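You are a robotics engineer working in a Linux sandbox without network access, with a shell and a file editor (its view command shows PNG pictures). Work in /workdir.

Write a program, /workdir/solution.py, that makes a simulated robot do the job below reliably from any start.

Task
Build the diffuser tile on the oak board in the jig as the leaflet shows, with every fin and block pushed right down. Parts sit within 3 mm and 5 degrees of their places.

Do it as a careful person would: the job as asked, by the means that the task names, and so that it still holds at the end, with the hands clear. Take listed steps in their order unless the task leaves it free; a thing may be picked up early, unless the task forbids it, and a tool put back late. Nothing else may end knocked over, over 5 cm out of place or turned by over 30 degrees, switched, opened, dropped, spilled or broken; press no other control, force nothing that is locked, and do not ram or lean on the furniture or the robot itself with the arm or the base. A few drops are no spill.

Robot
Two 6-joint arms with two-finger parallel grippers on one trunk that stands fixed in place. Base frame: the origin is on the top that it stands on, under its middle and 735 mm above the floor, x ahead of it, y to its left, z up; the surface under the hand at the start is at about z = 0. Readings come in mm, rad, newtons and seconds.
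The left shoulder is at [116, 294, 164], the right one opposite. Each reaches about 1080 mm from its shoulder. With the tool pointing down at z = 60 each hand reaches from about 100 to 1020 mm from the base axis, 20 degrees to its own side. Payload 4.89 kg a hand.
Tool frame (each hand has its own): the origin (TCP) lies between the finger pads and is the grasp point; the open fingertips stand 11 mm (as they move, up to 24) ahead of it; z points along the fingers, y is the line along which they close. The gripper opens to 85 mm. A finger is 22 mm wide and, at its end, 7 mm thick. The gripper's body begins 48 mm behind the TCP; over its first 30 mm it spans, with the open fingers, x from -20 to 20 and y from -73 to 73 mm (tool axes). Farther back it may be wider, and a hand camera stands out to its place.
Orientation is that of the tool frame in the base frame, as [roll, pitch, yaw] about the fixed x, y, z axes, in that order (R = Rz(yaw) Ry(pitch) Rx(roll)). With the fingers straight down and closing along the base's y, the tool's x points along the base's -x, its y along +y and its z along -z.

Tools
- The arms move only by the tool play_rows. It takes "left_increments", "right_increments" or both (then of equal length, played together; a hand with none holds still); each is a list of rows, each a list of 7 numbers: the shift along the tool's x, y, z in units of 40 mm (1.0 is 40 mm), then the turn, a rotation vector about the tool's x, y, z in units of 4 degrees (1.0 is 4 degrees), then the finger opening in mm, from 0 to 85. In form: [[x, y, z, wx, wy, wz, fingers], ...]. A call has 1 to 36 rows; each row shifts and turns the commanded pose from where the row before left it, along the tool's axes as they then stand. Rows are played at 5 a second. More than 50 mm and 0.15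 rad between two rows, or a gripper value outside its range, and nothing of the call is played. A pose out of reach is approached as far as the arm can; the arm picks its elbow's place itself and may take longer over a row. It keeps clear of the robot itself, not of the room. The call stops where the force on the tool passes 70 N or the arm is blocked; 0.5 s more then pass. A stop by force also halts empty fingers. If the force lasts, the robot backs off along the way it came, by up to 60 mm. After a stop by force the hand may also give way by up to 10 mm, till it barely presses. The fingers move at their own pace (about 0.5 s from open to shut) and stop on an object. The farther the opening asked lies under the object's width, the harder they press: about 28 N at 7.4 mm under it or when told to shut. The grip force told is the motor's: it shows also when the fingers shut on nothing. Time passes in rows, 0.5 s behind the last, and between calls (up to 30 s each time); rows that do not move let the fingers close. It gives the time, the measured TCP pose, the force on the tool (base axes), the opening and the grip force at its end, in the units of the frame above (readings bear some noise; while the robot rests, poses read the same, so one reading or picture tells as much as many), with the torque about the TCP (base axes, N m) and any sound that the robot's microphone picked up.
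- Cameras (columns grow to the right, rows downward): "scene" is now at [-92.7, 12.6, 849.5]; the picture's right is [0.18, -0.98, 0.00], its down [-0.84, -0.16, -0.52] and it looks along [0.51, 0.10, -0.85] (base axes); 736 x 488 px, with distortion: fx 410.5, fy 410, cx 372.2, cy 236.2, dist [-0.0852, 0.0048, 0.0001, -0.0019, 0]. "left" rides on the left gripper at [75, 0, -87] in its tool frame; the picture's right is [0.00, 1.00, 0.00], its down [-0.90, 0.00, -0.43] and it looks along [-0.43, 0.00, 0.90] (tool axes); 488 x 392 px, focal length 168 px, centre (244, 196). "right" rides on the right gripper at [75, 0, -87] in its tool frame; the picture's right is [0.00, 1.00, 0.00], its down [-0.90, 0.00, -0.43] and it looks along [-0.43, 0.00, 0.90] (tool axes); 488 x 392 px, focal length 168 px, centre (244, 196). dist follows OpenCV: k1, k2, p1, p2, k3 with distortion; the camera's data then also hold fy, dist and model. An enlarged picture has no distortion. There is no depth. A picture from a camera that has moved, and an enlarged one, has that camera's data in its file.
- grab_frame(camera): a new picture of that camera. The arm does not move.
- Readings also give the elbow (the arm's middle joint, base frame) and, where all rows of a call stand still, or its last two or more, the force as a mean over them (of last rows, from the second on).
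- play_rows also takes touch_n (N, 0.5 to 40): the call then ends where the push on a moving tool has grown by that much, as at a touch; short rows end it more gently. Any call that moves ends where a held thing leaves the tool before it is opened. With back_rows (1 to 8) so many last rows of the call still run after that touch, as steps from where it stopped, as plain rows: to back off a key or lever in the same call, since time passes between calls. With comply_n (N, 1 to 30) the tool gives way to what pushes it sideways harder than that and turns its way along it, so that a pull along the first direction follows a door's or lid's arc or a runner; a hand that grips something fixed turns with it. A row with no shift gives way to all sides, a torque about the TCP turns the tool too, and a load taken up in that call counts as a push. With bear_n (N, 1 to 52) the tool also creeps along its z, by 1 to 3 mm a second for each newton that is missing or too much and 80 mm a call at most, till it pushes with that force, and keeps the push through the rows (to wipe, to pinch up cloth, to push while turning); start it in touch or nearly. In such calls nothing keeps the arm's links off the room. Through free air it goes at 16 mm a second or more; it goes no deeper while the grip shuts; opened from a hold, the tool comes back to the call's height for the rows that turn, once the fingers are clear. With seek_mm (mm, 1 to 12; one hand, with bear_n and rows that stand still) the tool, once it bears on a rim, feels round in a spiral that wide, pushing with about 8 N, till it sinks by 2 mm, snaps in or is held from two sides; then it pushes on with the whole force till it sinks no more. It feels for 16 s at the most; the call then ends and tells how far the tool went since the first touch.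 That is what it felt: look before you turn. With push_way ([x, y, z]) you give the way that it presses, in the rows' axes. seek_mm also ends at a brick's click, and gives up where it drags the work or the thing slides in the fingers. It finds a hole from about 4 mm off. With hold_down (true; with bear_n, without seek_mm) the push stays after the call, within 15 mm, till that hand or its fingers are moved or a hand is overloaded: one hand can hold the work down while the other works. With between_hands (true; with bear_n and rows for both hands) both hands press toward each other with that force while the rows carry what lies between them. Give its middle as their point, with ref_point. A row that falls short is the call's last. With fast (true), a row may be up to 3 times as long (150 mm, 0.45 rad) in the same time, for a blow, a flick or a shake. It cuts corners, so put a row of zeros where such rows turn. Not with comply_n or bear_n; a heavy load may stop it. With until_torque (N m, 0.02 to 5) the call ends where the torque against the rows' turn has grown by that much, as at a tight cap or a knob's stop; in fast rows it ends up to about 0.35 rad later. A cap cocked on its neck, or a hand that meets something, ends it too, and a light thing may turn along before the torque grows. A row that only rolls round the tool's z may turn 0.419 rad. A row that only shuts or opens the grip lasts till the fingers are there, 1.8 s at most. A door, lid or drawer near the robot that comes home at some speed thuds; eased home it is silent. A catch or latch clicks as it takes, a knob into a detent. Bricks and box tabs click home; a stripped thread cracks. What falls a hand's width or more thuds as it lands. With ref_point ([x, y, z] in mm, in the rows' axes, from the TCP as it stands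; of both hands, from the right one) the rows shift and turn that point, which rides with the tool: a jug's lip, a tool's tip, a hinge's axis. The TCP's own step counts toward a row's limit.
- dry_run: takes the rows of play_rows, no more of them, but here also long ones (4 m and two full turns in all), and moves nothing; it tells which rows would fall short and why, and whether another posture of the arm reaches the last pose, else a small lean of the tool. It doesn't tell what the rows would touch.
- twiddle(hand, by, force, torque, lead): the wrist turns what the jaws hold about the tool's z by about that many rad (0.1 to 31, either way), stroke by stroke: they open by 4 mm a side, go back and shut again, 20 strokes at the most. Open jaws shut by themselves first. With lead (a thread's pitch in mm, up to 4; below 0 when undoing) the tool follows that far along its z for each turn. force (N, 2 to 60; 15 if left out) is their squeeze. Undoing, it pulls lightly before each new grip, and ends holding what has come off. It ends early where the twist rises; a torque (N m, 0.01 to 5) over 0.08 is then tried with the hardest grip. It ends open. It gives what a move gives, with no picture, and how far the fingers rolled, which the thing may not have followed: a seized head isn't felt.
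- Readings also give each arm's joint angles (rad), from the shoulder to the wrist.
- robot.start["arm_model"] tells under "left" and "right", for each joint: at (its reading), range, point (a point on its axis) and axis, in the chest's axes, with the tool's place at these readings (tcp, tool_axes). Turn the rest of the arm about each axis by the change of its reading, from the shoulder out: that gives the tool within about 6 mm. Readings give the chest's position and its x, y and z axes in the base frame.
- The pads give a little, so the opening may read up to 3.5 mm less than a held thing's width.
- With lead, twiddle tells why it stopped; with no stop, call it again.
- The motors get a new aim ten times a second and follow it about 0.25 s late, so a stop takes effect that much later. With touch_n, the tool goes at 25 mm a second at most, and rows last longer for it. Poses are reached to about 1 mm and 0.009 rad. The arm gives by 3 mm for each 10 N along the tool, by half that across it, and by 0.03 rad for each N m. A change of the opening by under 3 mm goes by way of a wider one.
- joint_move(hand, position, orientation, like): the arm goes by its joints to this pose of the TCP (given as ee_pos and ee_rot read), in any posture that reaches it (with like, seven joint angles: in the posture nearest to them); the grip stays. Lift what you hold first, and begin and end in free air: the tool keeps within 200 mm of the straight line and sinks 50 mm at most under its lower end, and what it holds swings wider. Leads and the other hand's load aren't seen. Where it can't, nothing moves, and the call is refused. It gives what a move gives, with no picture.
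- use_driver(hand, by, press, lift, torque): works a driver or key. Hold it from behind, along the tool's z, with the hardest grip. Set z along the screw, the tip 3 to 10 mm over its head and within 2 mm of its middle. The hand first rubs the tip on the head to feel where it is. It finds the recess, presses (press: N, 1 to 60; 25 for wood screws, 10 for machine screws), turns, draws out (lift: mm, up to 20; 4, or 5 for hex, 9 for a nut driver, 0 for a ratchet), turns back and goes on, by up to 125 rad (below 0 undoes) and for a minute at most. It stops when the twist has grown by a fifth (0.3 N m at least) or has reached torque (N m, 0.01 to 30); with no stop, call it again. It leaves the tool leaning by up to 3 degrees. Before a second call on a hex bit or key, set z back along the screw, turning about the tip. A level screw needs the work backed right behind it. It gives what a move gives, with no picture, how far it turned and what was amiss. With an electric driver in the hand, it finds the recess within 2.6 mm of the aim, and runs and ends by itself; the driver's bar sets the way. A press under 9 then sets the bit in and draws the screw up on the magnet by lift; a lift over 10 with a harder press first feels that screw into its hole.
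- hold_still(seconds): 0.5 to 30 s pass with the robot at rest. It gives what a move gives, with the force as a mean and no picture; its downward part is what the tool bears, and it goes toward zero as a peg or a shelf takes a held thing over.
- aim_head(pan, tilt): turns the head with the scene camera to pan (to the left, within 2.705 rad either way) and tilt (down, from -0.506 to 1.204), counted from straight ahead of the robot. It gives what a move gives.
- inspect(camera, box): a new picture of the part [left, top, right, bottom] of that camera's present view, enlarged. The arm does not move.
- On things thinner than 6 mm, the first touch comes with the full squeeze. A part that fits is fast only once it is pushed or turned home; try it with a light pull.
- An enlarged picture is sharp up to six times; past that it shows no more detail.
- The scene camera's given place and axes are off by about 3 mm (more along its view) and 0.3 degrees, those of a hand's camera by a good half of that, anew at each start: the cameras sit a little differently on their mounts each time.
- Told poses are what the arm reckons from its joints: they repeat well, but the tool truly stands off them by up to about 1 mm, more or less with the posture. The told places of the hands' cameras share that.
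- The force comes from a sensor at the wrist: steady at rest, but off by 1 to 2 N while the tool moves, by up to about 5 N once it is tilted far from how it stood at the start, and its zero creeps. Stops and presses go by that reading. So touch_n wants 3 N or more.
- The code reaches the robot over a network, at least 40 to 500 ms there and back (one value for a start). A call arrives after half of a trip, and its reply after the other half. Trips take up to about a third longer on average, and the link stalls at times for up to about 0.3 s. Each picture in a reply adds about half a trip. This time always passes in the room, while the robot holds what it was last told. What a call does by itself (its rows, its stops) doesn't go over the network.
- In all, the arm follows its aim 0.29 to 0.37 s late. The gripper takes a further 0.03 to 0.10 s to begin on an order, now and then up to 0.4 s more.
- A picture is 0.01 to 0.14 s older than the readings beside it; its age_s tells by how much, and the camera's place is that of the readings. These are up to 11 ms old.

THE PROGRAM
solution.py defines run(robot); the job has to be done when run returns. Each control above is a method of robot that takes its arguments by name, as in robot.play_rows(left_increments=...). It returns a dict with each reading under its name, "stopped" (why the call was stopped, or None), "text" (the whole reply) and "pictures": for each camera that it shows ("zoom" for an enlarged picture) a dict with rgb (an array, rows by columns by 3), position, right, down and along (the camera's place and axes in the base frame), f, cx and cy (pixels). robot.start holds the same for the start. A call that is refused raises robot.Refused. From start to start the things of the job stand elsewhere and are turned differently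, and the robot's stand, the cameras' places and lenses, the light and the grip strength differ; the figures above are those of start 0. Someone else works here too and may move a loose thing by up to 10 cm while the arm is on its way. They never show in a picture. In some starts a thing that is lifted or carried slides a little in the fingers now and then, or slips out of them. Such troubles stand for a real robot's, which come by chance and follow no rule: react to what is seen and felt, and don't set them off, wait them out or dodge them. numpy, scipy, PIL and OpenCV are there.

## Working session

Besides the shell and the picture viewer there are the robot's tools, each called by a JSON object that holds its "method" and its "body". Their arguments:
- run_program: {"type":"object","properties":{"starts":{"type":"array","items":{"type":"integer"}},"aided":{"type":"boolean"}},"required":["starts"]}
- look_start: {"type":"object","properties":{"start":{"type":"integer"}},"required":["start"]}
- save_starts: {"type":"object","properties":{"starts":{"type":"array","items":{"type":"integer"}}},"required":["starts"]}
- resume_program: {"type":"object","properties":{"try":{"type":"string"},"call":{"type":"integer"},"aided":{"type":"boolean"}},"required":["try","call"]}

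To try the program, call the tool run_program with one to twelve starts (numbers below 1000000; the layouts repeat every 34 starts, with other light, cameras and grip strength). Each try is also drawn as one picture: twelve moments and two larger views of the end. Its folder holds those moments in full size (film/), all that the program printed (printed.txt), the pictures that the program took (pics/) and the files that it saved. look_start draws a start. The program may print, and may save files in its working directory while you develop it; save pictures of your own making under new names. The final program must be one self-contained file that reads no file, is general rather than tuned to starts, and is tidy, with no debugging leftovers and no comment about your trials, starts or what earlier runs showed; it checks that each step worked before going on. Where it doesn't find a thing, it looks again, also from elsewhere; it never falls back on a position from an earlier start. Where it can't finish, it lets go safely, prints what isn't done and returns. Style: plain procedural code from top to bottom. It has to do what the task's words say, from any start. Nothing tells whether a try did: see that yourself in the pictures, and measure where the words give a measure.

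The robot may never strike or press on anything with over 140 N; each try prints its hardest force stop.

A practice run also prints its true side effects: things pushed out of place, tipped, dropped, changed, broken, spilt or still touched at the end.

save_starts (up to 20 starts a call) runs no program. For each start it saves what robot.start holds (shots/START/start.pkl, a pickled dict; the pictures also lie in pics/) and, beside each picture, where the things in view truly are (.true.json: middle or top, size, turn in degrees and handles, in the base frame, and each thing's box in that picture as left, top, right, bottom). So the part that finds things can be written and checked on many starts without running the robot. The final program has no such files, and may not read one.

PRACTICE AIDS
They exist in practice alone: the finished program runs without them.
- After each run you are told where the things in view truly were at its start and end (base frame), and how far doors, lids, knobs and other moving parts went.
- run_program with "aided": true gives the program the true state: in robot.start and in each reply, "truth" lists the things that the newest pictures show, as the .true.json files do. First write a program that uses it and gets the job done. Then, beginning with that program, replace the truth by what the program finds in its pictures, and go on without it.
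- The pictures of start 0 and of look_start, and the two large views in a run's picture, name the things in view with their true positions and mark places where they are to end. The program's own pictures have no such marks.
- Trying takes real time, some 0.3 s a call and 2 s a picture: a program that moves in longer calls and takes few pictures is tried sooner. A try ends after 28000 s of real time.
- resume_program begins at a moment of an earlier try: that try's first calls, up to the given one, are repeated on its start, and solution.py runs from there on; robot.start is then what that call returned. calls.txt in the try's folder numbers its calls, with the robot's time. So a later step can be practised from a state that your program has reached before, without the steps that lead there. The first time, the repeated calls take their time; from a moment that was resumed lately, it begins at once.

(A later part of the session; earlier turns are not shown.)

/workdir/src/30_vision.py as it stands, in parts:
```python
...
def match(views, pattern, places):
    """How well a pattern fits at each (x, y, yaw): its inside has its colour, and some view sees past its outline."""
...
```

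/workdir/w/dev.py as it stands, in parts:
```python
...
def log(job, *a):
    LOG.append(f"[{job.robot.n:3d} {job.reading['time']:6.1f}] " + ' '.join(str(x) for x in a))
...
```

{"method": "run_program", "body": {"starts": [68,93,71,78,101,72,83,0], "aided": true}}

```text
start 68: the program ran to its end; ended at 828 s after 428 calls; force stops 0; side effects: none; picture: runs/014_start68/film.png
truly, at the start (base frame, mm): birch fin middle [771.0, 176.0, 29.0], turned 154.0 degrees; walnut fin middle [388.0, 213.0, 26.0], turned -83.0 degrees; birch fin middle [755.0, 144.0, 29.0], turned 154.0 degrees; walnut fin middle [352.0, 208.0, 26.0], turned -83.0 degrees; birch fin middle [739.0, 111.0, 29.0], turned 154.0 degrees; walnut fin middle [317.0, 204.0, 26.0], turned -83.0 degrees; birch fin middle [723.0, 79.0, 29.0], turned 154.0 degrees; walnut fin middle [281.0, 199.0, 26.0], turned -83.0 degrees; medium teal block middle [221.0, 59.0, 23.0], turned -174.0 degrees; short yellow block middle [839.0, 258.0, 13.0], turned 172.0 degrees; tall red block middle [93.0, 92.0, 32.0], turned 149.0 degrees; short yellow block middle [940.0, 17.0, 13.0], turned 172.0 degrees; tall red block middle [301.0, 37.0, 32.0], turned 171.0 degrees; medium teal block middle [140.0, -23.0, 23.0], turned -171.0 degrees; tall red block middle [908.0, 93.0, 32.0], turned -148.0 degrees; medium teal block middle [202.0, 150.0, 23.0], turned 144.0 degrees
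truly, at the end (base frame, mm): birch fin middle [529.0, 146.0, 35.0], turned -180.0 degrees; walnut fin middle [553.0, 75.0, 38.0], turned -90.0 degrees; birch fin middle [530.0, 98.0, 35.0], turned -180.0 degrees; walnut fin middle [600.0, 75.0, 38.0], turned -90.0 degrees; birch fin middle [530.0, 52.0, 35.0], turned -180.0 degrees; walnut fin middle [459.0, 75.0, 38.0], turned -90.0 degrees; birch fin middle [530.0, 5.0, 35.0], turned 0.0 degrees; walnut fin middle [506.0, 75.0, 38.0], turned -90.0 degrees; medium teal block middle [483.0, 75.0, 41.0], turned -180.0 degrees; short yellow block middle [530.0, 28.0, 31.0], turned -180.0 degrees; tall red block middle [530.0, 75.0, 50.0], turned -180.0 degrees; short yellow block middle [482.0, 122.0, 31.0], turned 90.0 degrees; tall red block middle [483.0, 28.0, 50.0], turned -180.0 degrees; medium teal block middle [530.0, 122.0, 41.0], turned -180.0 degrees; tall red block middle [577.0, 122.0, 50.0], turned 180.0 degrees; medium teal block middle [577.0, 28.0, 41.0], turned -180.0 degrees
yellow block of the front row: the arm does not get down to the yellow part
The tile is built.
calls 428 pics 61 [426  824.9]

start 93: the program ran to its end; ended at 590 s after 261 calls; force stops 0; side effects: none; picture: runs/014_start93/film.png
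truly, at the start (base frame, mm): birch fin middle [231.0, -241.0, 29.0], turned -16.0 degrees; walnut fin middle [616.0, -293.0, 26.0], turned 101.0 degrees; birch fin middle [241.0, -206.0, 29.0], turned -16.0 degrees; walnut fin middle [652.0, -286.0, 26.0], turned 101.0 degrees; birch fin middle [251.0, -172.0, 29.0], turned -16.0 degrees; walnut fin middle [687.0, -278.0, 26.0], turned 101.0 degrees; birch fin middle [261.0, -137.0, 29.0], turned -16.0 degrees; walnut fin middle [722.0, -271.0, 26.0], turned 101.0 degrees; medium teal block middle [699.0, -114.0, 23.0], turned -21.0 degrees; short yellow block middle [88.0, -294.0, 13.0], turned -6.0 degrees; tall red block middle [867.0, -214.0, 32.0], turned 18.0 degrees; short yellow block middle [69.0, -117.0, 13.0], turned -13.0 degrees; tall red block middle [776.0, -122.0, 32.0], turned 18.0 degrees; medium teal block middle [862.0, -134.0, 23.0], turned 46.0 degrees; tall red block middle [92.0, -202.0, 32.0], turned -24.0 degrees; medium teal block middle [800.0, -270.0, 23.0], turned -9.0 degrees
truly, at the end (base frame, mm): birch fin middle [435.0, -225.0, 21.0], turned 0.0 degrees; walnut fin middle [616.0, -293.0, 26.0], turned 101.0 degrees; birch fin middle [470.0, -196.0, 35.0], turned 0.0 degrees; birch fin middle [470.0, -152.0, 35.0], turned 0.0 degrees; birch fin middle [470.0, -105.0, 35.0], turned 0.0 degrees; medium teal block middle [699.0, -114.0, 23.0], turned -21.0 degrees; short yellow block middle [88.0, -294.0, 13.0], turned -6.0 degrees; tall red block middle [867.0, -214.0, 32.0], turned 18.0 degrees; short yellow block middle [69.0, -117.0, 13.0], turned -13.0 degrees; tall red block middle [776.0, -122.0, 32.0], turned 18.0 degrees; medium teal block middle [862.0, -134.0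, 23.0], turned 46.0 degrees; tall red block middle [92.0, -202.0, 32.0], turned -24.0 degrees; medium teal block middle [800.0, -270.0, 23.0], turned -9.0 degrees; short yellow block middle [849.0, -400.0, 13.0], turned -107.0 degrees; fin stand middle [246.0, -189.0, 8.0], turned -16.0 degrees
birch fin 4: the birch fin 4 does not go in
birch fin 4: no birch part could be taken
birch fin 4: no birch part is found that a hand can take
birch fin 4: no birch part is found that a hand can take
birch fin 4: no birch part is found that a hand can take
birch fin 4: no birch part is found that a hand can take
Stopped: gave up on the birch fin 4. Not done: birch fin 4, walnut fin 1, walnut fin 2, walnut fin 3, walnut fin 4, yellow block of the back row, teal block of the back row, red block of the back row, yellow block of the middle row, teal block of the middle row, red block of the middle row, yellow block of the front row, teal block of the front row, red block of the front row.
calls 261 pics 58 [260  588.7]

start 71: the program ran to its end; ended at 765 s after 396 calls; force stops 0; side effects: none; picture: runs/014_start71/film.png
truly, at the start (base frame, mm): birch fin middle [273.0, 284.0, 29.0], turned -110.0 degrees; walnut fin middle [258.0, -127.0, 26.0], turned 19.0 degrees; birch fin middle [307.0, 272.0, 29.0], turned -110.0 degrees; walnut fin middle [270.0, -161.0, 26.0], turned 19.0 degrees; birch fin middle [341.0, 260.0, 29.0], turned -110.0 degrees; walnut fin middle [281.0, -195.0, 26.0], turned 19.0 degrees; birch fin middle [375.0, 248.0, 29.0], turned -110.0 degrees; walnut fin middle [293.0, -229.0, 26.0], turned 19.0 degrees; medium teal block middle [306.0, -310.0, 23.0], turned -68.0 degrees; tall red block middle [265.0, -418.0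, 32.0], turned -32.0 degrees; tall red block middle [431.0, -237.0, 32.0], turned -85.0 degrees; medium teal block middle [384.0, -359.0, 23.0], turned -102.0 degrees; medium teal block middle [148.0, -259.0, 23.0], turned -62.0 degrees; short yellow block middle [216.0, -333.0, 13.0], turned 166.0 degrees; leaflet middle [581.0, 292.0, 133.0], turned -81.0 degrees; leaflet middle [566.0, -300.0, 133.0], turned 90.0 degrees
truly, at the end (base frame, mm): birch fin middle [255.0, 30.0, 35.0], turned -90.0 degrees; walnut fin middle [325.0, 100.0, 38.0], turned 0.0 degrees; birch fin middle [302.0, 30.0, 35.0], turned -90.0 degrees; walnut fin middle [325.0, 53.0, 38.0], turned 0.0 degrees; birch fin middle [349.0, 30.0, 35.0], turned -90.0 degrees; walnut fin middle [325.0, 6.0, 38.0], turned 0.0 degrees; birch fin middle [396.0, 30.0, 35.0], turned -90.0 degrees; walnut fin middle [325.0, -41.0, 38.0], turned 0.0 degrees; medium teal block middle [373.0, 76.0, 41.0], turned -90.0 degrees; short yellow block middle [373.0, 30.0, 31.0], turned -90.0 degrees; tall red block middle [326.0, 30.0, 50.0], turned 0.0 degrees; short yellow block middle [278.0, -17.0, 31.0], turned -89.0 degrees; tall red block middle [372.0, -18.0, 50.0], turned -90.0 degrees; medium teal block middle [278.0, 30.0, 41.0], turned -90.0 degrees; tall red block middle [279.0, 76.0, 50.0], turned 180.0 degrees; medium teal block middle [325.0, -18.0, 41.0], turned 0.0 degrees
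yellow block of the back row: the fingers did not close on the yellow part
The tile is built.
calls 396 pics 55 [394  762.3]

start 78: the program ran to its end; ended at 1054 s after 471 calls; force stops 0; side effects: none; picture: runs/014_start78/film.png
truly, at the start (base frame, mm): birch fin middle [225.0, -292.0, 29.0], turned -18.0 degrees; walnut fin middle [635.0, -213.0, 26.0], turned 90.0 degrees; birch fin middle [236.0, -258.0, 29.0], turned -18.0 degrees; walnut fin middle [671.0, -213.0, 26.0], turned 90.0 degrees; birch fin middle [247.0, -224.0, 29.0], turned -18.0 degrees; walnut fin middle [707.0, -213.0, 26.0], turned 90.0 degrees; birch fin middle [259.0, -190.0, 29.0], turned -18.0 degrees; walnut fin middle [743.0, -213.0, 26.0], turned 90.0 degrees; medium teal block middle [845.0, -195.0, 23.0], turned -106.0 degrees; short yellow block middle [67.0, -284.0, 13.0], turned 20.0 degrees; tall red block middle [926.0, -226.0, 32.0], turned 31.0 degrees; short yellow block middle [44.0, -103.0, 13.0], turned -1.0 degrees; tall red block middle [792.0, -86.0, 32.0], turned 53.0 degrees; medium teal block middle [926.0, -136.0, 23.0], turned -22.0 degrees; tall red block middle [87.0, -192.0, 32.0], turned -34.0 degrees; medium teal block middle [725.0, -351.0, 23.0], turned 16.0 degrees
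truly, at the end (base frame, mm): birch fin middle [470.0, -246.0, 35.0], turned 0.0 degrees; walnut fin middle [399.0, -176.0, 38.0], turned 90.0 degrees; birch fin middle [470.0, -199.0, 35.0], turned 0.0 degrees; walnut fin middle [447.0, -176.0, 38.0], turned 90.0 degrees; birch fin middle [470.0, -152.0, 35.0], turned 0.0 degrees; walnut fin middle [494.0, -176.0, 38.0], turned 90.0 degrees; birch fin middle [470.0, -105.0, 35.0], turned 0.0 degrees; walnut fin middle [541.0, -176.0, 38.0], turned 90.0 degrees; medium teal block middle [517.0, -176.0, 41.0], turned 180.0 degrees; short yellow block middle [423.0, -175.0, 31.0], turned 0.0 degrees; tall red block middle [926.0, -226.0, 32.0], turned 31.0 degrees; short yellow block middle [470.0, -128.0, 31.0], turned 0.0 degrees; tall red block middle [470.0, -176.0, 50.0], turned 90.0 degrees; medium teal block middle [926.0, -136.0, 23.0], turned -22.0 degrees; tall red block middle [517.0, -128.0, 50.0], turned 90.0 degrees; medium teal block middle [423.0, -128.0, 41.0], turned 90.0 degrees
yellow block of the back row: the fingers did not close on the yellow part
yellow block of the back row: the arm does not get down to the yellow part
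yellow block of the back row: the arm does not get down to the yellow part
yellow block of the middle row: the arm does not get down to the yellow part
yellow block of the middle row: the arm does not get down to the yellow part
yellow block of the front row: no yellow part could be taken
yellow block of the front row: no yellow part is found that a hand can take
yellow block of the front row: no yellow part is found that a hand can take
yellow block of the front row: no yellow part is found that a hand can take
yellow block of the front row: no yellow part is found that a hand can take
yellow block of the front row: no yellow part is found that a hand can take
Stopped: gave up on the yellow block of the front row. Not done: yellow block of the front row, teal block of the front row, red block of the front row.
calls 471 pics 78 [467 1048.9]

start 101: the program ran to its end; ended at 828 s after 424 calls; force stops 0; side effects: none; picture: runs/014_start101/film.png
truly, at the start (base frame, mm): birch fin middle [810.0, 95.0, 29.0], turned 170.0 degrees; walnut fin middle [444.0, 112.0, 26.0], turned -87.0 degrees; birch fin middle [803.0, 59.0, 29.0], turned 170.0 degrees; walnut fin middle [408.0, 110.0, 26.0], turned -87.0 degrees; birch fin middle [797.0, 24.0, 29.0], turned 170.0 degrees; walnut fin middle [372.0, 108.0, 26.0], turned -87.0 degrees; birch fin middle [791.0, -12.0, 29.0], turned 170.0 degrees; walnut fin middle [336.0, 106.0, 26.0], turned -87.0 degrees; short yellow block middle [998.0, 170.0, 13.0], turned -174.0 degrees; tall red block middle [137.0, 135.0, 32.0], turned -180.0 degrees; short yellow block middle [947.0, 3.0, 13.0], turned -167.0 degrees; medium teal block middle [244.0, -15.0, 23.0], turned 137.0 degrees; tall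 red block middle [1062.0, 89.0, 32.0], turned 126.0 degrees; medium teal block middle [289.0, 300.0, 23.0], turned -141.0 degrees; short yellow block middle [182.0, 200.0, 13.0], turned -109.0 degrees; burnt tweeter middle [520.0, -350.0, 16.0], turned 0.0 degrees
truly, at the end (base frame, mm): birch fin middle [580.0, 51.0, 35.0], turned 180.0 degrees; walnut fin middle [651.0, 74.0, 38.0], turned -90.0 degrees; birch fin middle [580.0, 4.0, 35.0], turned 180.0 degrees; walnut fin middle [603.0, 74.0, 38.0], turned -90.0 degrees; birch fin middle [580.0, 98.0, 35.0], turned 180.0 degrees; walnut fin middle [557.0, 74.0, 38.0], turned -90.0 degrees; birch fin middle [580.0, 145.0, 35.0], turned 180.0 degrees; walnut fin middle [509.0, 75.0, 38.0], turned -90.0 degrees; medium teal block middle [626.0, 27.0, 41.0], turned -90.0 degrees; short yellow block middle [534.0, 121.0, 31.0], turned 90.0 degrees; tall red block middle [580.0, 74.0, 50.0], turned 180.0 degrees; tall red block middle [532.0, 27.0, 50.0], turned -90.0 degrees; medium teal block middle [580.0, 121.0, 41.0], turned 180.0 degrees; tall red block middle [627.0, 121.0, 50.0], turned 89.0 degrees; medium teal block middle [533.0, 74.0, 41.0], turned 180.0 degrees; short yellow block middle [580.0, 27.0, 31.0], turned 180.0 degrees
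yellow block of the middle row: stopped in row 6 (left hand): the held thing left the tool; the commanded pose is now the measured one
The tile is built.
calls 424 pics 60 [422  825.5]

start 72: the program ran to its end; ended at 289 s after 178 calls; force stops 0; side effects: df low3 is still touched; picture: runs/014_start72/film.png
truly, at the start (base frame, mm): walnut fin middle [314.0, -122.0, 26.0], turned -10.0 degrees; walnut fin middle [307.0, -158.0, 26.0], turned -10.0 degrees; birch fin middle [267.0, 254.0, 29.0], turned -82.0 degrees; walnut fin middle [301.0, -193.0, 26.0], turned -10.0 degrees; birch fin middle [303.0, 259.0, 29.0], turned -82.0 degrees; walnut fin middle [295.0, -229.0, 26.0], turned -10.0 degrees; medium teal block middle [304.0, -324.0, 23.0], turned -83.0 degrees; short yellow block middle [293.0, 421.0, 13.0], turned -74.0 degrees; tall red block middle [289.0, -394.0, 32.0], turned -62.0 degrees; short yellow block middle [378.0, 407.0, 13.0], turned -105.0 degrees; tall red block middle [377.0, -315.0, 32.0], turned -71.0 degrees; medium teal block middle [366.0, -394.0, 23.0], turned -79.0 degrees; tall red block middle [303.0, 499.0, 32.0], turned 20.0 degrees; medium teal block middle [158.0, -295.0, 23.0], turned -103.0 degrees; leaflet middle [566.0, -300.0, 133.0], turned 90.0 degrees; leaflet middle [580.0, 245.0, 133.0], turned -77.0 degrees
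truly, at the end (base frame, mm): birch fin middle [195.0, 245.0, 29.0], turned -83.0 degrees; walnut fin middle [314.0, -122.0, 26.0], turned -10.0 degrees; birch fin middle [231.0, 250.0, 29.0], turned -83.0 degrees; walnut fin middle [307.0, -158.0, 26.0], turned -10.0 degrees; birch fin middle [267.0, 254.0, 29.0], turned -83.0 degrees; walnut fin middle [301.0, -193.0, 26.0], turned -10.0 degrees; birch fin middle [394.0, -13.0, 169.0], turned -92.0 degrees; walnut fin middle [295.0, -229.0, 26.0], turned -10.0 degrees; medium teal block middle [304.0, -324.0, 23.0], turned -83.0 degrees; short yellow block middle [293.0, 421.0, 13.0], turned -74.0 degrees; tall red block middle [289.0, -394.0, 32.0], turned -62.0 degrees; short yellow block middle [378.0, 407.0, 13.0], turned -105.0 degrees; tall red block middle [377.0, -315.0, 32.0], turned -71.0 degrees; medium teal block middle [366.0, -394.0, 23.0], turned -79.0 degrees; tall red block middle [303.0, 499.0, 32.0], turned 20.0 degrees; medium teal block middle [158.0, -295.0, 23.0], turned -103.0 degrees
birch fin 1: the birch fin 1 does not go in
birch fin 1: stopped in row 1 (right hand): the held thing left the tool; the commanded pose is now the measured one
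birch fin 1: the birch fin 1 does not go in
Stopped: no free way. Not done: birch fin 1, birch fin 2, birch fin 3, birch fin 4, walnut fin 1, walnut fin 2, walnut fin 3, walnut fin 4, yellow block of the back row, teal block of the back row, red block of the back row, yellow block of the middle row, teal block of the middle row, red block of the middle row, yellow block of the front row, teal block of the front row, red block of the front row.
calls 178 pics 30 [178  289.4]

start 83: the program ran to its end; ended at 656 s after 328 calls; force stops 0; side effects: none; picture: runs/014_start83/film.png
truly, at the start (base frame, mm): birch fin middle [801.0, 254.0, 29.0], turned 178.0 degrees; walnut fin middle [415.0, 154.0, 26.0], turned -75.0 degrees; birch fin middle [800.0, 218.0, 29.0], turned 178.0 degrees; walnut fin middle [381.0, 145.0, 26.0], turned -75.0 degrees; birch fin middle [799.0, 182.0, 29.0], turned 178.0 degrees; walnut fin middle [346.0, 135.0, 26.0], turned -75.0 degrees; birch fin middle [798.0, 146.0, 29.0], turned 178.0 degrees; walnut fin middle [311.0, 126.0, 26.0], turned -75.0 degrees; medium teal block middle [243.0, 82.0, 23.0], turned -175.0 degrees; short yellow block middle [874.0, 62.0, 13.0], turned -152.0 degrees; tall red block middle [153.0, 145.0, 32.0], turned 175.0 degrees; short yellow block middle [948.0, 40.0, 13.0], turned -168.0 degrees; tall red block middle [240.0, -4.0, 32.0], turned -75.0 degrees; medium teal block middle [139.0, 21.0, 23.0], turned -173.0 degrees; tall red block middle [1026.0, 26.0, 32.0], turned 136.0 degrees; medium teal block middle [350.0, 270.0, 23.0], turned 177.0 degrees
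truly, at the end (base frame, mm): birch fin middle [581.0, 99.0, 35.0], turned 180.0 degrees; walnut fin middle [415.0, 154.0, 26.0], turned -75.0 degrees; birch fin middle [581.0, 52.0, 35.0], turned 180.0 degrees; walnut fin middle [381.0, 145.0, 26.0], turned -75.0 degrees; birch fin middle [636.0, 314.0, 23.0], turned 180.0 degrees; walnut fin middle [346.0, 135.0, 26.0], turned -75.0 degrees; birch fin middle [581.0, -49.0, 7.0], turned -179.0 degrees; walnut fin middle [311.0, 126.0, 26.0], turned -75.0 degrees; medium teal block middle [243.0, 82.0, 23.0], turned -175.0 degrees; short yellow block middle [874.0, 62.0, 13.0], turned -152.0 degrees; tall red block middle [153.0, 145.0, 32.0], turned 175.0 degrees; short yellow block middle [948.0, 40.0, 13.0], turned -168.0 degrees; tall red block middle [240.0, -4.0, 32.0], turned -75.0 degrees; medium teal block middle [139.0, 21.0, 23.0], turned -173.0 degrees; tall red block middle [1026.0, 26.0, 32.0], turned 136.0 degrees; medium teal block middle [350.0, 270.0, 23.0], turned 177.0 degrees
birch fin 1: stopped in row 1 (left hand): the held thing left the tool; the commanded pose is now the measured one
birch fin 1: the fingers did not close on the birch part
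birch fin 4: the birch fin 4 is not right down
birch fin 4: the birch fin 4 is not right down
birch fin 4: the birch fin 4 does not go in
birch fin 4: no birch part could be taken
birch fin 4: no birch part is found that a hand can take
birch fin 4: no birch part is found that a hand can take
Stopped: gave up on the birch fin 4. Not done: birch fin 4, walnut fin 1, walnut fin 2, walnut fin 3, walnut fin 4, yellow block of the back row, teal block of the back row, red block of the back row, yellow block of the middle row, teal block of the middle row, red block of the middle row, yellow block of the front row, teal block of the front row, red block of the front row.
calls 328 pics 63 [324  651.3]

start 0: the program ran to its end; ended at 1139 s after 620 calls; force stops 0; side effects: none; picture: runs/014_start0/film.png
truly, at the start (base frame, mm): birch fin middle [771.0, 176.0, 29.0], turned 154.0 degrees; walnut fin middle [388.0, 212.0, 26.0], turned -83.0 degrees; birch fin middle [755.0, 144.0, 29.0], turned 154.0 degrees; walnut fin middle [352.0, 208.0, 26.0], turned -83.0 degrees; birch fin middle [739.0, 111.0, 29.0], turned 154.0 degrees; walnut fin middle [317.0, 204.0, 26.0], turned -83.0 degrees; birch fin middle [723.0, 79.0, 29.0], turned 154.0 degrees; walnut fin middle [281.0, 199.0, 26.0], turned -83.0 degrees; medium teal block middle [221.0, 59.0, 23.0], turned -174.0 degrees; short yellow block middle [839.0, 258.0, 13.0], turned 172.0 degrees; tall red block middle [93.0, 92.0, 32.0], turned 149.0 degrees; short yellow block middle [940.0, 16.0, 13.0], turned 172.0 degrees; tall red block middle [301.0, 37.0, 32.0], turned 171.0 degrees; medium teal block middle [140.0, -23.0, 23.0], turned -171.0 degrees; tall red block middle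 [908.0, 93.0, 32.0], turned -148.0 degrees; medium teal block middle [202.0, 150.0, 23.0], turned 144.0 degrees
truly, at the end (base frame, mm): birch fin middle [530.0, 145.0, 35.0], turned -180.0 degrees; walnut fin middle [601.0, 74.0, 38.0], turned -90.0 degrees; birch fin middle [456.0, 365.0, 3.0], turned -180.0 degrees; walnut fin middle [554.0, 75.0, 38.0], turned -90.0 degrees; birch fin middle [456.0, 312.0, 3.0], turned -179.0 degrees; walnut fin middle [507.0, 75.0, 38.0], turned -90.0 degrees; birch fin middle [530.0, 4.0, 35.0], turned 0.0 degrees; walnut fin middle [460.0, 75.0, 38.0], turned -90.0 degrees; medium teal block middle [578.0, 28.0, 41.0], turned 179.0 degrees; short yellow block middle [531.0, 28.0, 31.0], turned -180.0 degrees; tall red block middle [484.0, 27.0, 50.0], turned -180.0 degrees; short yellow block middle [526.0, 279.0, 17.0], turned 89.0 degrees; tall red block middle [237.0, 44.0, 20.0], turned -153.0 degrees; medium teal block middle [140.0, -23.0, 23.0], turned -171.0 degrees; tall red block middle [908.0, 93.0, 32.0], turned -148.0 degrees; medium teal block middle [202.0, 150.0, 23.0], turned 144.0 degrees
birch fin 1: the birch fin 1 does not go in
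walnut fin 1: the walnut fin 1 does not go in
red block of the back row: stopped in row 1 (left hand): the held thing left the tool; the commanded pose is now the measured one
yellow block of the middle row: the yellow block of the middle row is not right down
yellow block of the middle row: the yellow block of the middle row does not go in
yellow block of the middle row: the yellow block of the middle row does not go in
yellow block of the middle row: the yellow block of the middle row does not go in
f(job, *a, **kw)
             ~^^^^^^^^^^^^^^^
  File "solution.py", line 1009, in recover
    straight(job, hand, raised(job.aim[hand], max(150 - job.aim[hand][2, 3], 0)), 15)
    ~~~~~~~~^^^^^^^^^^^^^^^^^^^^^^^^^^^^^^^^^^^^^^^^^^^^^^^^^^^^^^^^^^^^^^^^^^^^^^^^^
  File "solution.py", line 229, in straight
    return play(job, hand, [between(job.aim[hand], goal, (k + 1) / count) for k in range(count)], **options)
  File "solution.py", line 1102, in g
    try: r = f(job, *a, **kw)
             ~^^^^^^^^^^^^^^^
  File "solution.py", line 215, in play
    job.reading = job.robot.play_rows(**{hand + "_increments": rows}, **options)
                  ~~~~~~~~~~~~~~~~~~~^^^^^^^^^^^^^^^^^^^^^^^^^^^^^^^^^^^^^^^^^^^
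  File "solution.py", line 1084, in call
    if s.n > LIMIT: raise RuntimeError('dev call limit')
                    ^^^^^^^^^^^^^^^^^^^^^^^^^^^^^^^^^^^^
RuntimeError: dev call limit

calls 621 pics 85 [618 1135.4]
```

```bash
cd /workdir && cat > w/slides.py <<'E'
import re,sys,glob,numpy as np
for f in sorted(glob.glob(f'/workdir/runs/{sys.argv[1]}*/log.txt')):
    print(f.split('/')[-2]); prev=None; n=0
    for line in open(f):
        if ' grasp ' in line and 'SETBACK' not in line: n+=1; kind=line.split()[line.split().index('grasp')+2]; first=False; continue
        if 'look_closely' in line: prev=None
        m=re.match(r'\[ *(\d+) +([\d.]+)\] play (\w) \((.*?)\) (touch)? true-held \[(.*?)\] tilt (\d+)',line)
        if 'left the tool' in line: print('   SLIP',line[:12],line[line.rindex('[('):].strip())
        if m:
            v=np.array(m[6].split(),float); t=int(m[7])
            if np.abs(v).max()>60: continue
            if (prev is None and (np.abs(v).max()>2.2 or t>2)) or (prev is not None and (np.abs(v-prev[0]).max()>2 or abs(t-prev[1])>2)):
                print('  ',m[1],'grasp#',n+(prev is None),'lift' if prev is None else f'from {prev[0]} t{prev[1]}','->',v,'tilt',t,m[5] or '',m[4])
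            prev=v,t
    print('   grasps',n)
E
python3 w/slides.py 014
```

```text
014_start0
   46 grasp# 1 lift -> [-0.4 -0.4  4.9] tilt 0  723.7,79.0,135.9,-25.9
   200 grasp# 6 from [-0.3 -0.  -0.1] t0 -> [0.1 0.  4.7] tilt 0  600.6,115.2,139.5,90.1
   257 grasp# 7 lift -> [-0.  -0.2 -5.6] tilt 0  527.1,315.2,123.9,90.1
   SLIP [362  694.2] [('left', '(301.6,36.2,152.8,80.8)', 0.0)]
   414 grasp# 17 lift -> [47.  47.5 48.2] tilt 0  577.1,75.1,101.1,-89.9
   416 grasp# 16 from [47.3 47.1 47.6] t0 -> [47.5 47.  28. ] tilt 0  577.1,75.5,81.6,-89.6
   507 grasp# 19 lift -> [-0.3 -0.2 -3.2] tilt 9  558.9,286.6,115.5,87.1
   508 grasp# 19 from [-0.3 -0.2 -3.2] t9 -> [ 0.1 -0.2 -2.4] tilt 6  577.1,75.1,131.1,90.1
   513 grasp# 19 from [-0.1 -0.3 -2. ] t6 -> [-0.2 -0.  -3.9] tilt 1 touch 577.0,75.2,89.6,90.3
   567 grasp# 20 lift -> [-2.6  0.2 -3.3] tilt 9  525.6,279.1,115.5,80.9
   573 grasp# 20 from [-2.1  0.1 -4. ] t9 -> [-2.6  0.2 -4. ] tilt 5 touch 577.6,74.7,90.5,90.1
   615 grasp# 20 from [-1.9  0.3 -4.8] t2 -> [-2.6  0.1 -2.3] tilt 3  527.6,284.5,115.5,90.1
   grasps 20
014_start101
   SLIP [292  576.6] [('left', '(790.1,196.7,115.4,106.4)', 0.0)]
   320 grasp# 15 from [-0.3  0.2 -0.5] t0 -> [0.5 0.1 5. ] tilt 1  532.9,75.0,151.3,-90.3
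   grasps 21
014_start68
   283 grasp# 14 lift -> [-47.4 -46.6  47.1] tilt 0  576.2,75.3,100.6,90.0
   284 grasp# 13 from [-47.4 -46.6  47.1] t0 -> [-47.5 -46.5  27.5] tilt 0  576.4,75.4,81.1,90.0
   grasps 21
014_start71
   197 grasp# 9 lift -> [ 2.9  0.5 -0.3] tilt 0  152.5,285.3,115.5,-91.9
   grasps 20
014_start72
   SLIP [115  210.0] [('right', '(86.7,89.8,128.8,-93.3)', 0.0)]
   123 grasp# 3 lift -> [ 0.3 -0.3  6.1] tilt 0  87.0,90.0,135.9,-95.0
   grasps 3
014_start78
   grasps 14
014_start83
   48 grasp# 1 from [ 0.5  0.3 -0.1] t0 -> [0.1 0.4 3. ] tilt 0  540.0,4.1,146.0,-180.0
   72 grasp# 1 from [-0.1 -0.1  3.3] t1 -> [-0.1  0.   7.7] tilt 1  578.0,4.1,76.0,-180.0
   80 grasp# 1 from [ 0.7 -0.   7.3] t2 -> [ -4.  -55.8  40.1] tilt 104  580.0,6.1,76.0,-180.0
   SLIP [ 81  183.2] [('left', '(577.6,6.6,75.6,-180.0)', 0.0)]
   158 grasp# 5 lift -> [-24.1  -0.1  -5.6] tilt 0  556.8,3.6,135.9,-179.9
   180 grasp# 6 lift -> [-41.6   0.   -4.6] tilt 2  561.5,145.4,140.0,179.8
   201 grasp# 7 lift -> [-58.8  -0.4   9.6] tilt 1  561.5,145.6,140.0,179.7
   206 grasp# 7 from [-58.8  -0.1   9.7] t1 -> [ -1.3 -46.9  15.3] tilt 0  580.0,145.1,76.0,-180.0
   209 grasp# 7 from [ -0.7 -46.8  14.4] t0 -> [ -0.9 -46.7  11.8] tilt 0 touch 579.6,144.7,73.7,-179.7
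   211 grasp# 7 from [ -0.1 -46.9  12. ] t0 -> [-59.2  -0.1   7.8] tilt 3  580.5,145.0,146.0,-179.8
   215 grasp# 7 from [-58.7   0.3   7.3] t3 -> [ -2.4 -47.3  13.6] tilt 0  580.0,145.1,76.0,-180.0
   217 grasp# 7 from [ -1.5 -47.2  14.3] t0 -> [ -1.6 -47.1  11.7] tilt 0 touch 579.5,145.0,73.7,179.8
   219 grasp# 7 from [ -1.5 -47.1  11.7] t0 -> [-59.4   0.4   7.4] tilt 3  579.6,145.0,146.0,179.8
   223 grasp# 7 from [-58.6   0.2   7.8] t3 -> [  1.  -47.   13.6] tilt 0  582.0,145.1,76.0,-180.0
   224 grasp# 7 from [  1.  -47.   13.6] t0 -> [  1.1 -46.9  11.5] tilt 0 touch 581.8,144.9,73.5,-179.7
   226 grasp# 7 from [  1.3 -46.8  11.5] t0 -> [-58.8   0.4   7.3] tilt 3  582.0,144.8,146.0,-179.7
   230 grasp# 7 from [-58.9   0.4   7.1] t3 -> [ -2.8 -46.6  14.6] tilt 0  578.0,145.1,76.0,-180.0
   231 grasp# 7 from [ -2.8 -46.6  14.6] t0 -> [ -3. -47.  12.] tilt 0 touch 578.3,145.1,73.8,179.8
   233 grasp# 7 from [ -3. -47.  12.] t0 -> [-59.5  -0.2   6.5] tilt 3  578.3,145.1,146.0,179.8
   237 grasp# 7 from [-58.8   0.6   7.1] t3 -> [ -0.7 -47.4  13.9] tilt 0  580.0,147.1,76.0,-180.0
   238 grasp# 7 from [ -0.7 -47.4  13.9] t0 -> [ -0.6 -48.1  11.8] tilt 0 touch 580.1,147.2,73.7,-179.8
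   240 grasp# 7 from [ -0.6 -48.1  11.8] t0 -> [-59.3  -0.1   7.2] tilt 3  580.1,147.2,146.0,-179.8
   244 grasp# 7 from [-59.5   0.3   7.4] t3 -> [  0.  -44.2  16.8] tilt 0  580.0,143.1,76.0,-180.0
   248 grasp# 7 from [ -1.3 -44.7  15.7] t0 -> [-58.8   0.9   9.7] tilt 0  579.6,143.6,146.0,179.8
   grasps 7
014_start93
   grasps 4
```

```bash
cd /workdir && sed -n '1,22p' runs/014_start72/log.txt | cut -c1-150; grep -n "SETBACK\|look_closely\|grasp" runs/014_start72/log.txt | cut -c1-170; echo; grep -v " play \|measure" runs/014_start93/log.txt | cut -c1-170 | head -34
```

```text
[ 29   62.4] survey board (326.5,28.8,0.0,-90.3) leaf ['(579.2,242.0,0.0,-76.9)', '(569.6,-295.6,0.0,90.2)'] b(304.3,258.1,6.0,97.5) w(312.5,-121.2,6.
[ 43  109.5] calibrate right board (325.0,30.0,-0.1,-91.7) mount [ 75.2   0.6 -88. ]
[ 46  113.5] look_closely #15 r b(302.7,259.1,6.0,96.0) err[-0.3  0.1  0. ] -2
[ 50  122.4] play r (302.7,259.1,135.9,-84.0)  true-held [0.2 0.  0.1] tilt 0 z[86.0, 132.0]
[ 50  122.4] grasp r birch (302.7,259.1,55.9,-84.0) tilt 0 open 28 gap 5 w 6.1 
[ 51  125.3] play r (394.3,-12.0,145.8,-91.7)  true-held [ 0.7 -0.   0.3] tilt 0 z[96.0, 142.0]
[ 52  126.2] play r (394.3,-12.0,145.8,-91.7)  true-held [ 0.4 -0.2  0.8] tilt 0 z[95.0, 142.0]
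[ 53  126.2] measure_load #16 (array([ 0.3,  1.2,  0.5, -0.2]), np.float64(0.5178571428571429)) true-held [ 0.4 -0.2  0.8] tilt 0 z[95.0, 142.0]
[ 54  127.4] play r (395.5,27.9,145.8,-91.7)  true-held [0.3 0.  0.8] tilt 0 z[95.0, 141.0]
[ 55  128.7] play r (395.5,27.9,75.8,-91.7)  true-held [0.7 0.2 0.3] tilt 0 z[26.0, 72.0]
[ 56  130.6] play r (395.2,28.2,67.6,-91.2) touch true-held [0.1 0.2 0.7] tilt 0 z[17.0, 64.0]
[ 57  131.9] play r (395.4,28.9,67.1,-90.9) touch true-held [0.9 0.3 0.2] tilt 1 z[16.0, 63.0]
[ 57  131.9] push left 7.3 f [0.2 0.4 1.6]
[ 58  134.2] play r (395.4,28.9,145.8,-90.9)  true-held [0.6 0.3 0.5] tilt 1 z[94.0, 142.0]
[ 59  135.3] play r (394.3,-12.0,145.8,-91.7)  true-held [ 0.2 -0.1  0.4] tilt 0 z[95.0, 141.0]
[ 60  135.3] measure_load #17 (array([ 0.3,  1.2,  0.6, -0.2]), np.float64(0.5535714285714286)) true-held [ 0.2 -0.1  0.4] tilt 0 z[95.0, 141.0]
[ 61  136.6] play r (395.5,27.9,145.8,-91.7)  true-held [ 0.1 -0.3 -0.1] tilt 0 z[95.0, 142.0]
[ 62  137.9] play r (395.5,27.9,75.8,-91.7)  true-held [ 0.1  0.1 -0. ] tilt 0 z[25.0, 72.0]
[ 63  138.8] play r (395.5,27.9,75.8,-91.7)  true-held [ 1.   0.1 -0.2] tilt 0 z[25.0, 72.0]
[ 64  140.6] play r (395.2,28.1,68.1,-91.9) touch true-held [ 1.1 -0.   0.2] tilt 1 z[17.0, 64.0]
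[ 65  141.9] play r (394.9,28.5,67.9,-91.7) touch true-held [ 0.4 -0.1 -0. ] tilt 1 z[17.0, 64.0]
[ 65  141.9] push left 8.1 f [-0.7  0.2  2.3]
3:[ 46  113.5] look_closely #15 r b(302.7,259.1,6.0,96.0) err[-0.3  0.1  0. ] -2
5:[ 50  122.4] grasp r birch (302.7,259.1,55.9,-84.0) tilt 0 open 28 gap 5 w 6.1 
62:[100  186.4] SETBACK in insert the birch fin 1 does not go in [('right', '(394.3,-12.0,145.8,-91.7)', 6.1)]
68:[110  200.3] look_closely #22 r b(86.9,89.9,0.0,86.5) err[-0.1 -0.1 -0. ] -1
70:[114  209.2] grasp r birch (86.9,89.9,49.9,-93.5) tilt 0 open 28 gap 6 w 0.0 
71:[115  210.0] SETBACK in play stopped in row 1 (right hand): the held thing left the tool; the commanded pose is now the measured one [('right', '(86.7,89.8,128.8,-93.3
72:[119  213.1] look_closely #23 r b(87.0,90.0,6.0,85.0) err[-0. -0.  6.] -2
74:[123  221.8] grasp r birch (87.0,90.0,55.9,-95.0) tilt 0 open 28 gap 10 w 6.1 
132:[174  285.4] SETBACK in insert the birch fin 1 does not go in [('right', '(394.3,-12.0,145.8,-91.7)', 6.1)]
134:[176  287.4] SETBACK in travel no free way [('right', '(394.3,-12.0,150.0,-91.7)', 6.1)]

[ 29   68.4] survey board (468.2,-174.9,0.0,0.4) leaf ['(318.8,53.6,0.0,-6.6)', '(797.6,66.8,0.0,179.1)'] b(261.1,-135.7,6.0,164.2) w(720.9,-274.3,6.0,101.0) y(65.5,-117.
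[ 43  115.7] calibrate left board (469.6,-175.5,-0.2,0.3) mount [ 74.8   1.2 -86.3]
[ 57  154.9] calibrate right board (470.3,-174.8,-0.1,0.2) mount [ 76.2   0.7 -84.4]
[ 60  158.2] look_closely #19 r b(261.0,-137.1,6.0,164.2) err[-0.  -0.1 -0. ] 0
[ 64  167.7] grasp r birch (261.0,-137.1,55.9,-15.8) tilt 0 open 28 gap 6 w 6.1 
[ 69  175.1] push left 1.6 f [-0.9  0.   5.6]
[ 74  183.3] press_home birch fin 1 -0.2
[ 78  196.5] look_closely #21 l b(251.1,-171.9,6.0,-15.8) err[0.1 0.1 0. ] 0
[ 82  206.2] grasp l birch (251.1,-171.9,55.9,164.2) tilt 0 open 28 gap 5 w 6.1 
[ 87  213.4] push left 3.2 f [2.1 1.8 6.6]
[ 92  221.8] press_home birch fin 2 -0.1
[ 95  225.4] look_closely #23 l b(240.5,-206.6,6.0,-15.8) err[-0.5 -0.6 -0. ] 0
[ 99  234.3] grasp l birch (240.5,-206.6,55.9,164.2) tilt 0 open 28 gap 5 w 6.1 
[106  243.8] push left 1.7 f [-1.8  1.3  4.1]
[111  252.1] press_home birch fin 3 -0.4
[113  254.6] look_closely #25 l b(230.7,-241.0,6.0,-15.8) err[-0.3 -0.   0. ] 0
[118  264.5] grasp l birch (230.7,-241.0,55.9,164.2) tilt 0 open 28 gap 11 w 6.1 
[124  273.0] push left 4.1 f [-2.1  2.5  9.1]
[130  282.0] push left 4.3 f [-1.8  2.1  8.2]
[136  291.0] push left 4.9 f [-2.3  2.5 10.4]
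[143  301.0] push left 3.8 f [2.7 1.8 6.6]
[149  310.1] push left 5.3 f [-0.6 -2.2  7.8]
[157  322.0] push left 6.2 f [-0.2  0.9  1.2]
[159  325.7] SETBACK in insert the birch fin 4 does not go in [('left', '(430.0,-246.2,145.7,-179.7)', 6.1)]
[165  332.6] look_closely #32 l NOT SEEN birch(230.7,-241.0,6.0,-15.8){'name': 'birch fin', 'centre': [435.0, -225.0, 21.0], 'size': [167.0, 6.0, 46.0], 'yaw': 0.0, 'tilt
[167  339.0] look_closely #33 l NOT SEEN birch(230.7,-241.0,6.0,-15.8){'name': 'birch fin', 'centre': [435.0, -225.0, 21.0], 'size': [167.0, 6.0, 46.0], 'yaw': 0.0, 'tilt
[169  341.9] look_for #34 birch  TRUE [([435.0, -225.0, 21.0], 0.0, 90), ([470.0, -196.0, 35.0], 0.0, 9), ([470.0, -152.0, 35.0], 0.0, 0), ([470.0, -105.0, 35.0], 0.0, 0)
[172  348.5] look_for #35 birch  TRUE [([435.0, -225.0, 21.0], 0.0, 90), ([470.0, -196.0, 35.0], 0.0, 9), ([470.0, -152.0, 35.0], 0.0, 0), ([470.0, -105.0, 35.0], 0.0, 0)
[174  353.0] look_for #36 birch  TRUE [([435.0, -225.0, 21.0], 0.0, 90), ([470.0, -196.0, 35.0], 0.0, 9), ([470.0, -152.0, 35.0], 0.0, 0), ([470.0, -105.0, 35.0], 0.0, 0)
[175  355.2] SETBACK in travel no free way [('left', '(524.3,-146.0,330.4,53.8)', 40.0)]
[179  362.9] look_for #37 birch  TRUE [([435.0, -225.0, 21.0], 0.0, 90), ([470.0, -196.0, 35.0], 0.0, 9), ([470.0, -152.0, 35.0], 0.0, 0), ([470.0, -105.0, 35.0], 0.0, 0)
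[185  386.5] look_for #38 birch  TRUE [([435.0, -225.0, 21.0], 0.0, 90), ([470.0, -196.0, 35.0], 0.0, 9), ([470.0, -152.0, 35.0], 0.0, 0), ([470.0, -105.0, 35.0], 0.0, 0)
[189  397.7] look_for #39 birch  TRUE [([435.0, -225.0, 21.0], 0.0, 90), ([470.0, -196.0, 35.0], 0.0, 9), ([470.0, -152.0, 35.0], 0.0, 0), ([470.0, -105.0, 35.0], 0.0, 0)
[192  405.0] look_for #40 birch  TRUE [([435.0, -225.0, 21.0], 0.0, 90), ([470.0, -196.0, 35.0], 0.0, 9), ([470.0, -152.0, 35.0], 0.0, 0), ([470.0, -105.0, 35.0], 0.0, 0)
```

```bash
cd /workdir && grep -B3 -A4 "left the tool" runs/014_start0/log.txt | cut -c1-260; echo; grep -B3 -A5 "left the tool" runs/014_start101/log.txt | cut -c1-260; echo; grep -v " play \|measure\|push" runs/014_start0/log.txt | cut -c1-150 | sed -n '3,28p'; echo; grep -v " play \|measure\|push" runs/014_start78/log.txt | cut -c1-160 | sed -n '28,60p'
```

```text
[357  683.5] look_closely #52 l r(301.3,36.4,0.0,80.7) err[ 0.3 -0.6  0. ] -0
[361  693.1] play l (301.3,36.4,153.5,80.7)  true-held [ -3.1 -63.8  88.3] tilt 93 z[1.0, 46.0]
[361  693.1] grasp l red (301.3,36.4,73.5,80.7) tilt 0 open 62 gap 50 w 0.0 
[362  694.2] SETBACK in play stopped in row 1 (left hand): the held thing left the tool; the commanded pose is now the measured one [('left', '(301.6,36.2,152.8,80.8)', 0.0)]
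[366  698.0] look_closely #53 l NOT SEEN red(301.6,36.0,0.0,-99.2){'name': 'tall red block', 'centre': [237.0, 44.0, 20.0], 'size': [40.0, 40.0, 64.0], 'yaw': -153.0, 'tilt': 90, 'foot_top_z': [0.0, 40.0]}
[368  701.1] look_closely #54 l r(92.6,92.5,0.0,59.2) err[-0.4  0.5  0. ] 0
[372  710.7] play l (92.6,92.5,153.5,59.2)  true-held [-0.4 -0.  -0.3] tilt 0 z[79.0, 144.0]
[372  710.7] grasp l red (92.6,92.5,73.5,59.2) tilt 0 open 62 gap 44 w 40.0 

[283  557.8] play l (787.2,206.9,57.5,106.6)  true-held [0.7 0.6 0.7] tilt 0 z[24.0, 50.0]
[284  560.7] play l (787.1,206.6,33.5,106.6) touch true-held [ 0.7 -0.2  0.7] tilt 0 z[0.0, 26.0]
[288  566.8] look_closely #45 l y(789.6,196.5,0.0,16.5) err[-0.4  0.5  0. ] -1
[292  576.6] SETBACK in play stopped in row 6 (left hand): the held thing left the tool; the commanded pose is now the measured one [('left', '(790.1,196.7,115.4,106.4)', 0.0)]
[297  584.2] look_closely #46 l y(790.3,196.3,0.0,14.3) err[ 0.3  0.3 -0. ] -3
[301  593.1] play l (790.3,196.3,115.5,-165.7)  true-held [-0.5 -0.3 -0.6] tilt 0 z[80.0, 106.0]
[301  593.1] grasp l yellow (790.3,196.3,35.5,-165.7) tilt 0 open 62 gap 16 w 40.0 
[302  596.5] play l (626.9,74.5,131.3,-90.3)  true-held [-0.8 -0.4 -1.1] tilt 0 z[96.0, 122.0]
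[303  597.6] play l (626.9,74.5,131.3,-90.3)  true-held [-0.8 -0.5 -0.1] tilt 0 z[96.0, 123.0]

[ 42  114.6] look_closely #15 l b(723.7,79.0,6.0,154.1) err[0.7 0.  0. ] 0
[ 46  124.4] grasp l birch (723.7,79.0,55.9,-25.9) tilt 0 open 28 gap 7 w 5.9 
[ 95  205.3] SETBACK in insert the birch fin 1 does not go in [('left', '(490.3,4.5,145.5,-179.9)', 5.9)]
[104  221.1] look_closely #22 l b(587.4,315.0,0.0,-0.1) err[0.4 0.  0. ] -0
[108  231.3] grasp l birch (587.4,315.0,49.9,179.9) tilt 0 open 28 gap 25 w 5.9 
[118  249.0] press_home birch fin 1 -0.1
[121  252.8] look_closely #24 l b(739.3,111.4,6.0,-25.8) err[0.3 0.4 0. ] 0
[125  262.9] grasp l birch (739.3,111.4,55.9,154.2) tilt 0 open 28 gap 7 w 5.9 
[156  312.7] press_home birch fin 2 -0.1
[159  316.5] look_closely #29 l b(755.0,144.0,6.0,-25.9) err[ 0. -0. -0.] 0
[163  326.0] grasp l birch (755.0,144.0,55.9,154.1) tilt 0 open 28 gap 7 w 5.9 
[175  345.3] press_home birch fin 3 -0.2
[178  349.1] look_closely #31 l b(770.9,176.1,6.0,-25.8) err[-0.1  0.1  0. ] 0
[182  359.6] grasp l birch (770.9,176.1,55.9,154.2) tilt 0 open 28 gap 11 w 5.9 
[193  377.6] press_home birch fin 4 -0.1
[195  381.2] look_closely #33 l w(387.7,212.7,6.0,-82.9) err[-0.3  0.7  0. ] 0
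[199  391.3] grasp l walnut (387.7,212.7,49.9,97.1) tilt 0 open 28 gap 5 w 5.9 
[243  470.9] SETBACK in insert the walnut fin 1 does not go in [('left', '(600.6,115.2,139.5,90.1)', 5.9)]
[253  486.7] look_closely #40 l w(527.1,315.2,0.0,-89.9) err[ 0.1  0.2 -5. ] 0
[257  496.8] grasp l walnut (527.1,315.2,43.9,90.1) tilt 0 open 28 gap 19 w 5.9 
[268  516.8] press_home walnut fin 1 0.1
[270  519.6] look_closely #42 l w(352.3,208.3,6.0,-82.9) err[0.3 0.3 0. ] 0
[274  529.0] grasp l walnut (352.3,208.3,49.9,97.1) tilt 0 open 28 gap 5 w 5.9 
[284  548.1] press_home walnut fin 2 0.1
[286  550.7] look_closely #44 l w(316.4,203.6,6.0,-82.8) err[-0.6 -0.4 -0. ] 0
[290  560.9] grasp l walnut (316.4,203.6,49.9,97.2) tilt 0 open 28 gap 5 w 5.9 

[216  459.4] look_for #36 yellow  TRUE [([67.0, -284.0, 13.0], 20.0, 0), ([44.0, -103.0, 13.0], -1.0, 0)]
[220  468.1] look_for #37 yellow y(64.8,-284.7,0.0,11.9) err[-2.2 -0.7  0. ] -8 | y(43.3,-103.0,0.0,-0.7) err[-0.7 -0.   0. ] 0 TRUE [([67.0, -284.0, 13.0], 20.
[224  477.6] look_closely #38 r y(44.6,-103.0,0.0,-0.7) err[ 0.6 -0.  -0. ] 0
[227  485.0] SETBACK in grasp the fingers did not close on the yellow part [('right', '(44.6,-103.0,35.5,-90.7)', 0.0)]
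[232  498.1] look_closely #39 l y(66.9,-284.7,0.0,18.6) err[-0.1 -0.7 -0. ] -1
[234  501.8] SETBACK in grasp the arm does not get down to the yellow part [('left', '(67.2,-284.7,82.3,108.5)', 62.1)]
[239  507.6] look_closely #40 l y(66.9,-284.4,0.0,20.8) err[-0.1 -0.4 -0. ] 1
[241  511.7] SETBACK in grasp the arm does not get down to the yellow part [('left', '(66.8,-284.7,76.7,110.5)', 62.1)]
[246  524.4] look_closely #41 r NOT SEEN yellow(44.6,-103.0,0.0,-0.7){'name': 'short yellow block', 'centre': [88.0, -137.0, 13.0], 'size': [40.0, 40.0, 26.0], 
[249  534.9] look_closely #42 l y(87.9,-136.7,0.0,87.8) err[-0.1  0.3  0. ] -0
[253  544.3] grasp l yellow (87.9,-136.7,35.5,87.8) tilt 0 open 62 gap 9 w 40.0 
[264  563.6] press_home yellow block of the back row -0.1
[268  577.3] look_closely #44 r t(725.1,-350.9,0.0,18.2) err[ 0.1  0.1 -0. ] 2
[273  587.9] grasp r teal (725.1,-350.9,55.5,-161.8) tilt 0 open 62 gap 36 w 40.3 
[283  606.3] press_home teal block of the back row 0.2
[288  618.5] look_closely #46 l r(87.7,-191.8,0.0,57.1) err[0.7 0.2 0. ] 1
[292  628.1] grasp l red (87.7,-191.8,73.5,147.1) tilt 0 open 62 gap 43 w 40.0 
[304  651.4] press_home red block of the back row -0.0
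[308  660.5] look_closely #48 l y(66.7,-284.0,0.0,20.8) err[-0.3 -0.  -0. ] 1
[310  664.4] SETBACK in grasp the arm does not get down to the yellow part [('left', '(66.5,-284.0,75.7,110.7)', 61.5)]
[315  670.6] look_closely #49 l y(67.3,-284.3,0.0,21.5) err[ 0.3 -0.3  0. ] 1
[317  674.6] SETBACK in grasp the arm does not get down to the yellow part [('left', '(67.0,-284.4,75.5,111.8)', 61.5)]
[322  680.5] look_closely #50 l y(67.3,-283.7,0.0,20.8) err[ 0.3  0.3 -0. ] 1
[326  689.9] grasp l yellow (67.3,-283.7,35.5,110.8) tilt 0 open 62 gap 16 w 40.0 
[336  708.3] press_home yellow block of the middle row -0.1
[341  726.4] look_closely #52 r t(844.8,-192.8,0.0,74.1) err[-0.2  2.2 -0. ] 0
[345  735.8] grasp r teal (844.8,-192.8,55.5,164.1) tilt 0 open 62 gap 33 w 40.3 
[356  754.8] press_home teal block of the middle row 0.2
[358  760.0] look_closely #54 r r(791.3,-85.0,0.0,52.9) err[-0.7  1.   0. ] -0
[363  770.6] grasp r red (791.3,-85.0,73.5,-127.1) tilt 0 open 62 gap 11 w 40.0 
[375  791.7] press_home red block of the middle row 0.2
[380  806.7] look_for #56 yellow  TRUE [([423.0, -175.0, 31.0], 0.0, 0), ([470.0, -128.0, 31.0], 0.0, 0)]
[384  821.1] look_for #57 yellow  TRUE [([423.0, -175.0, 31.0], 0.0, 0), ([470.0, -128.0, 31.0], 0.0, 0)]
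```

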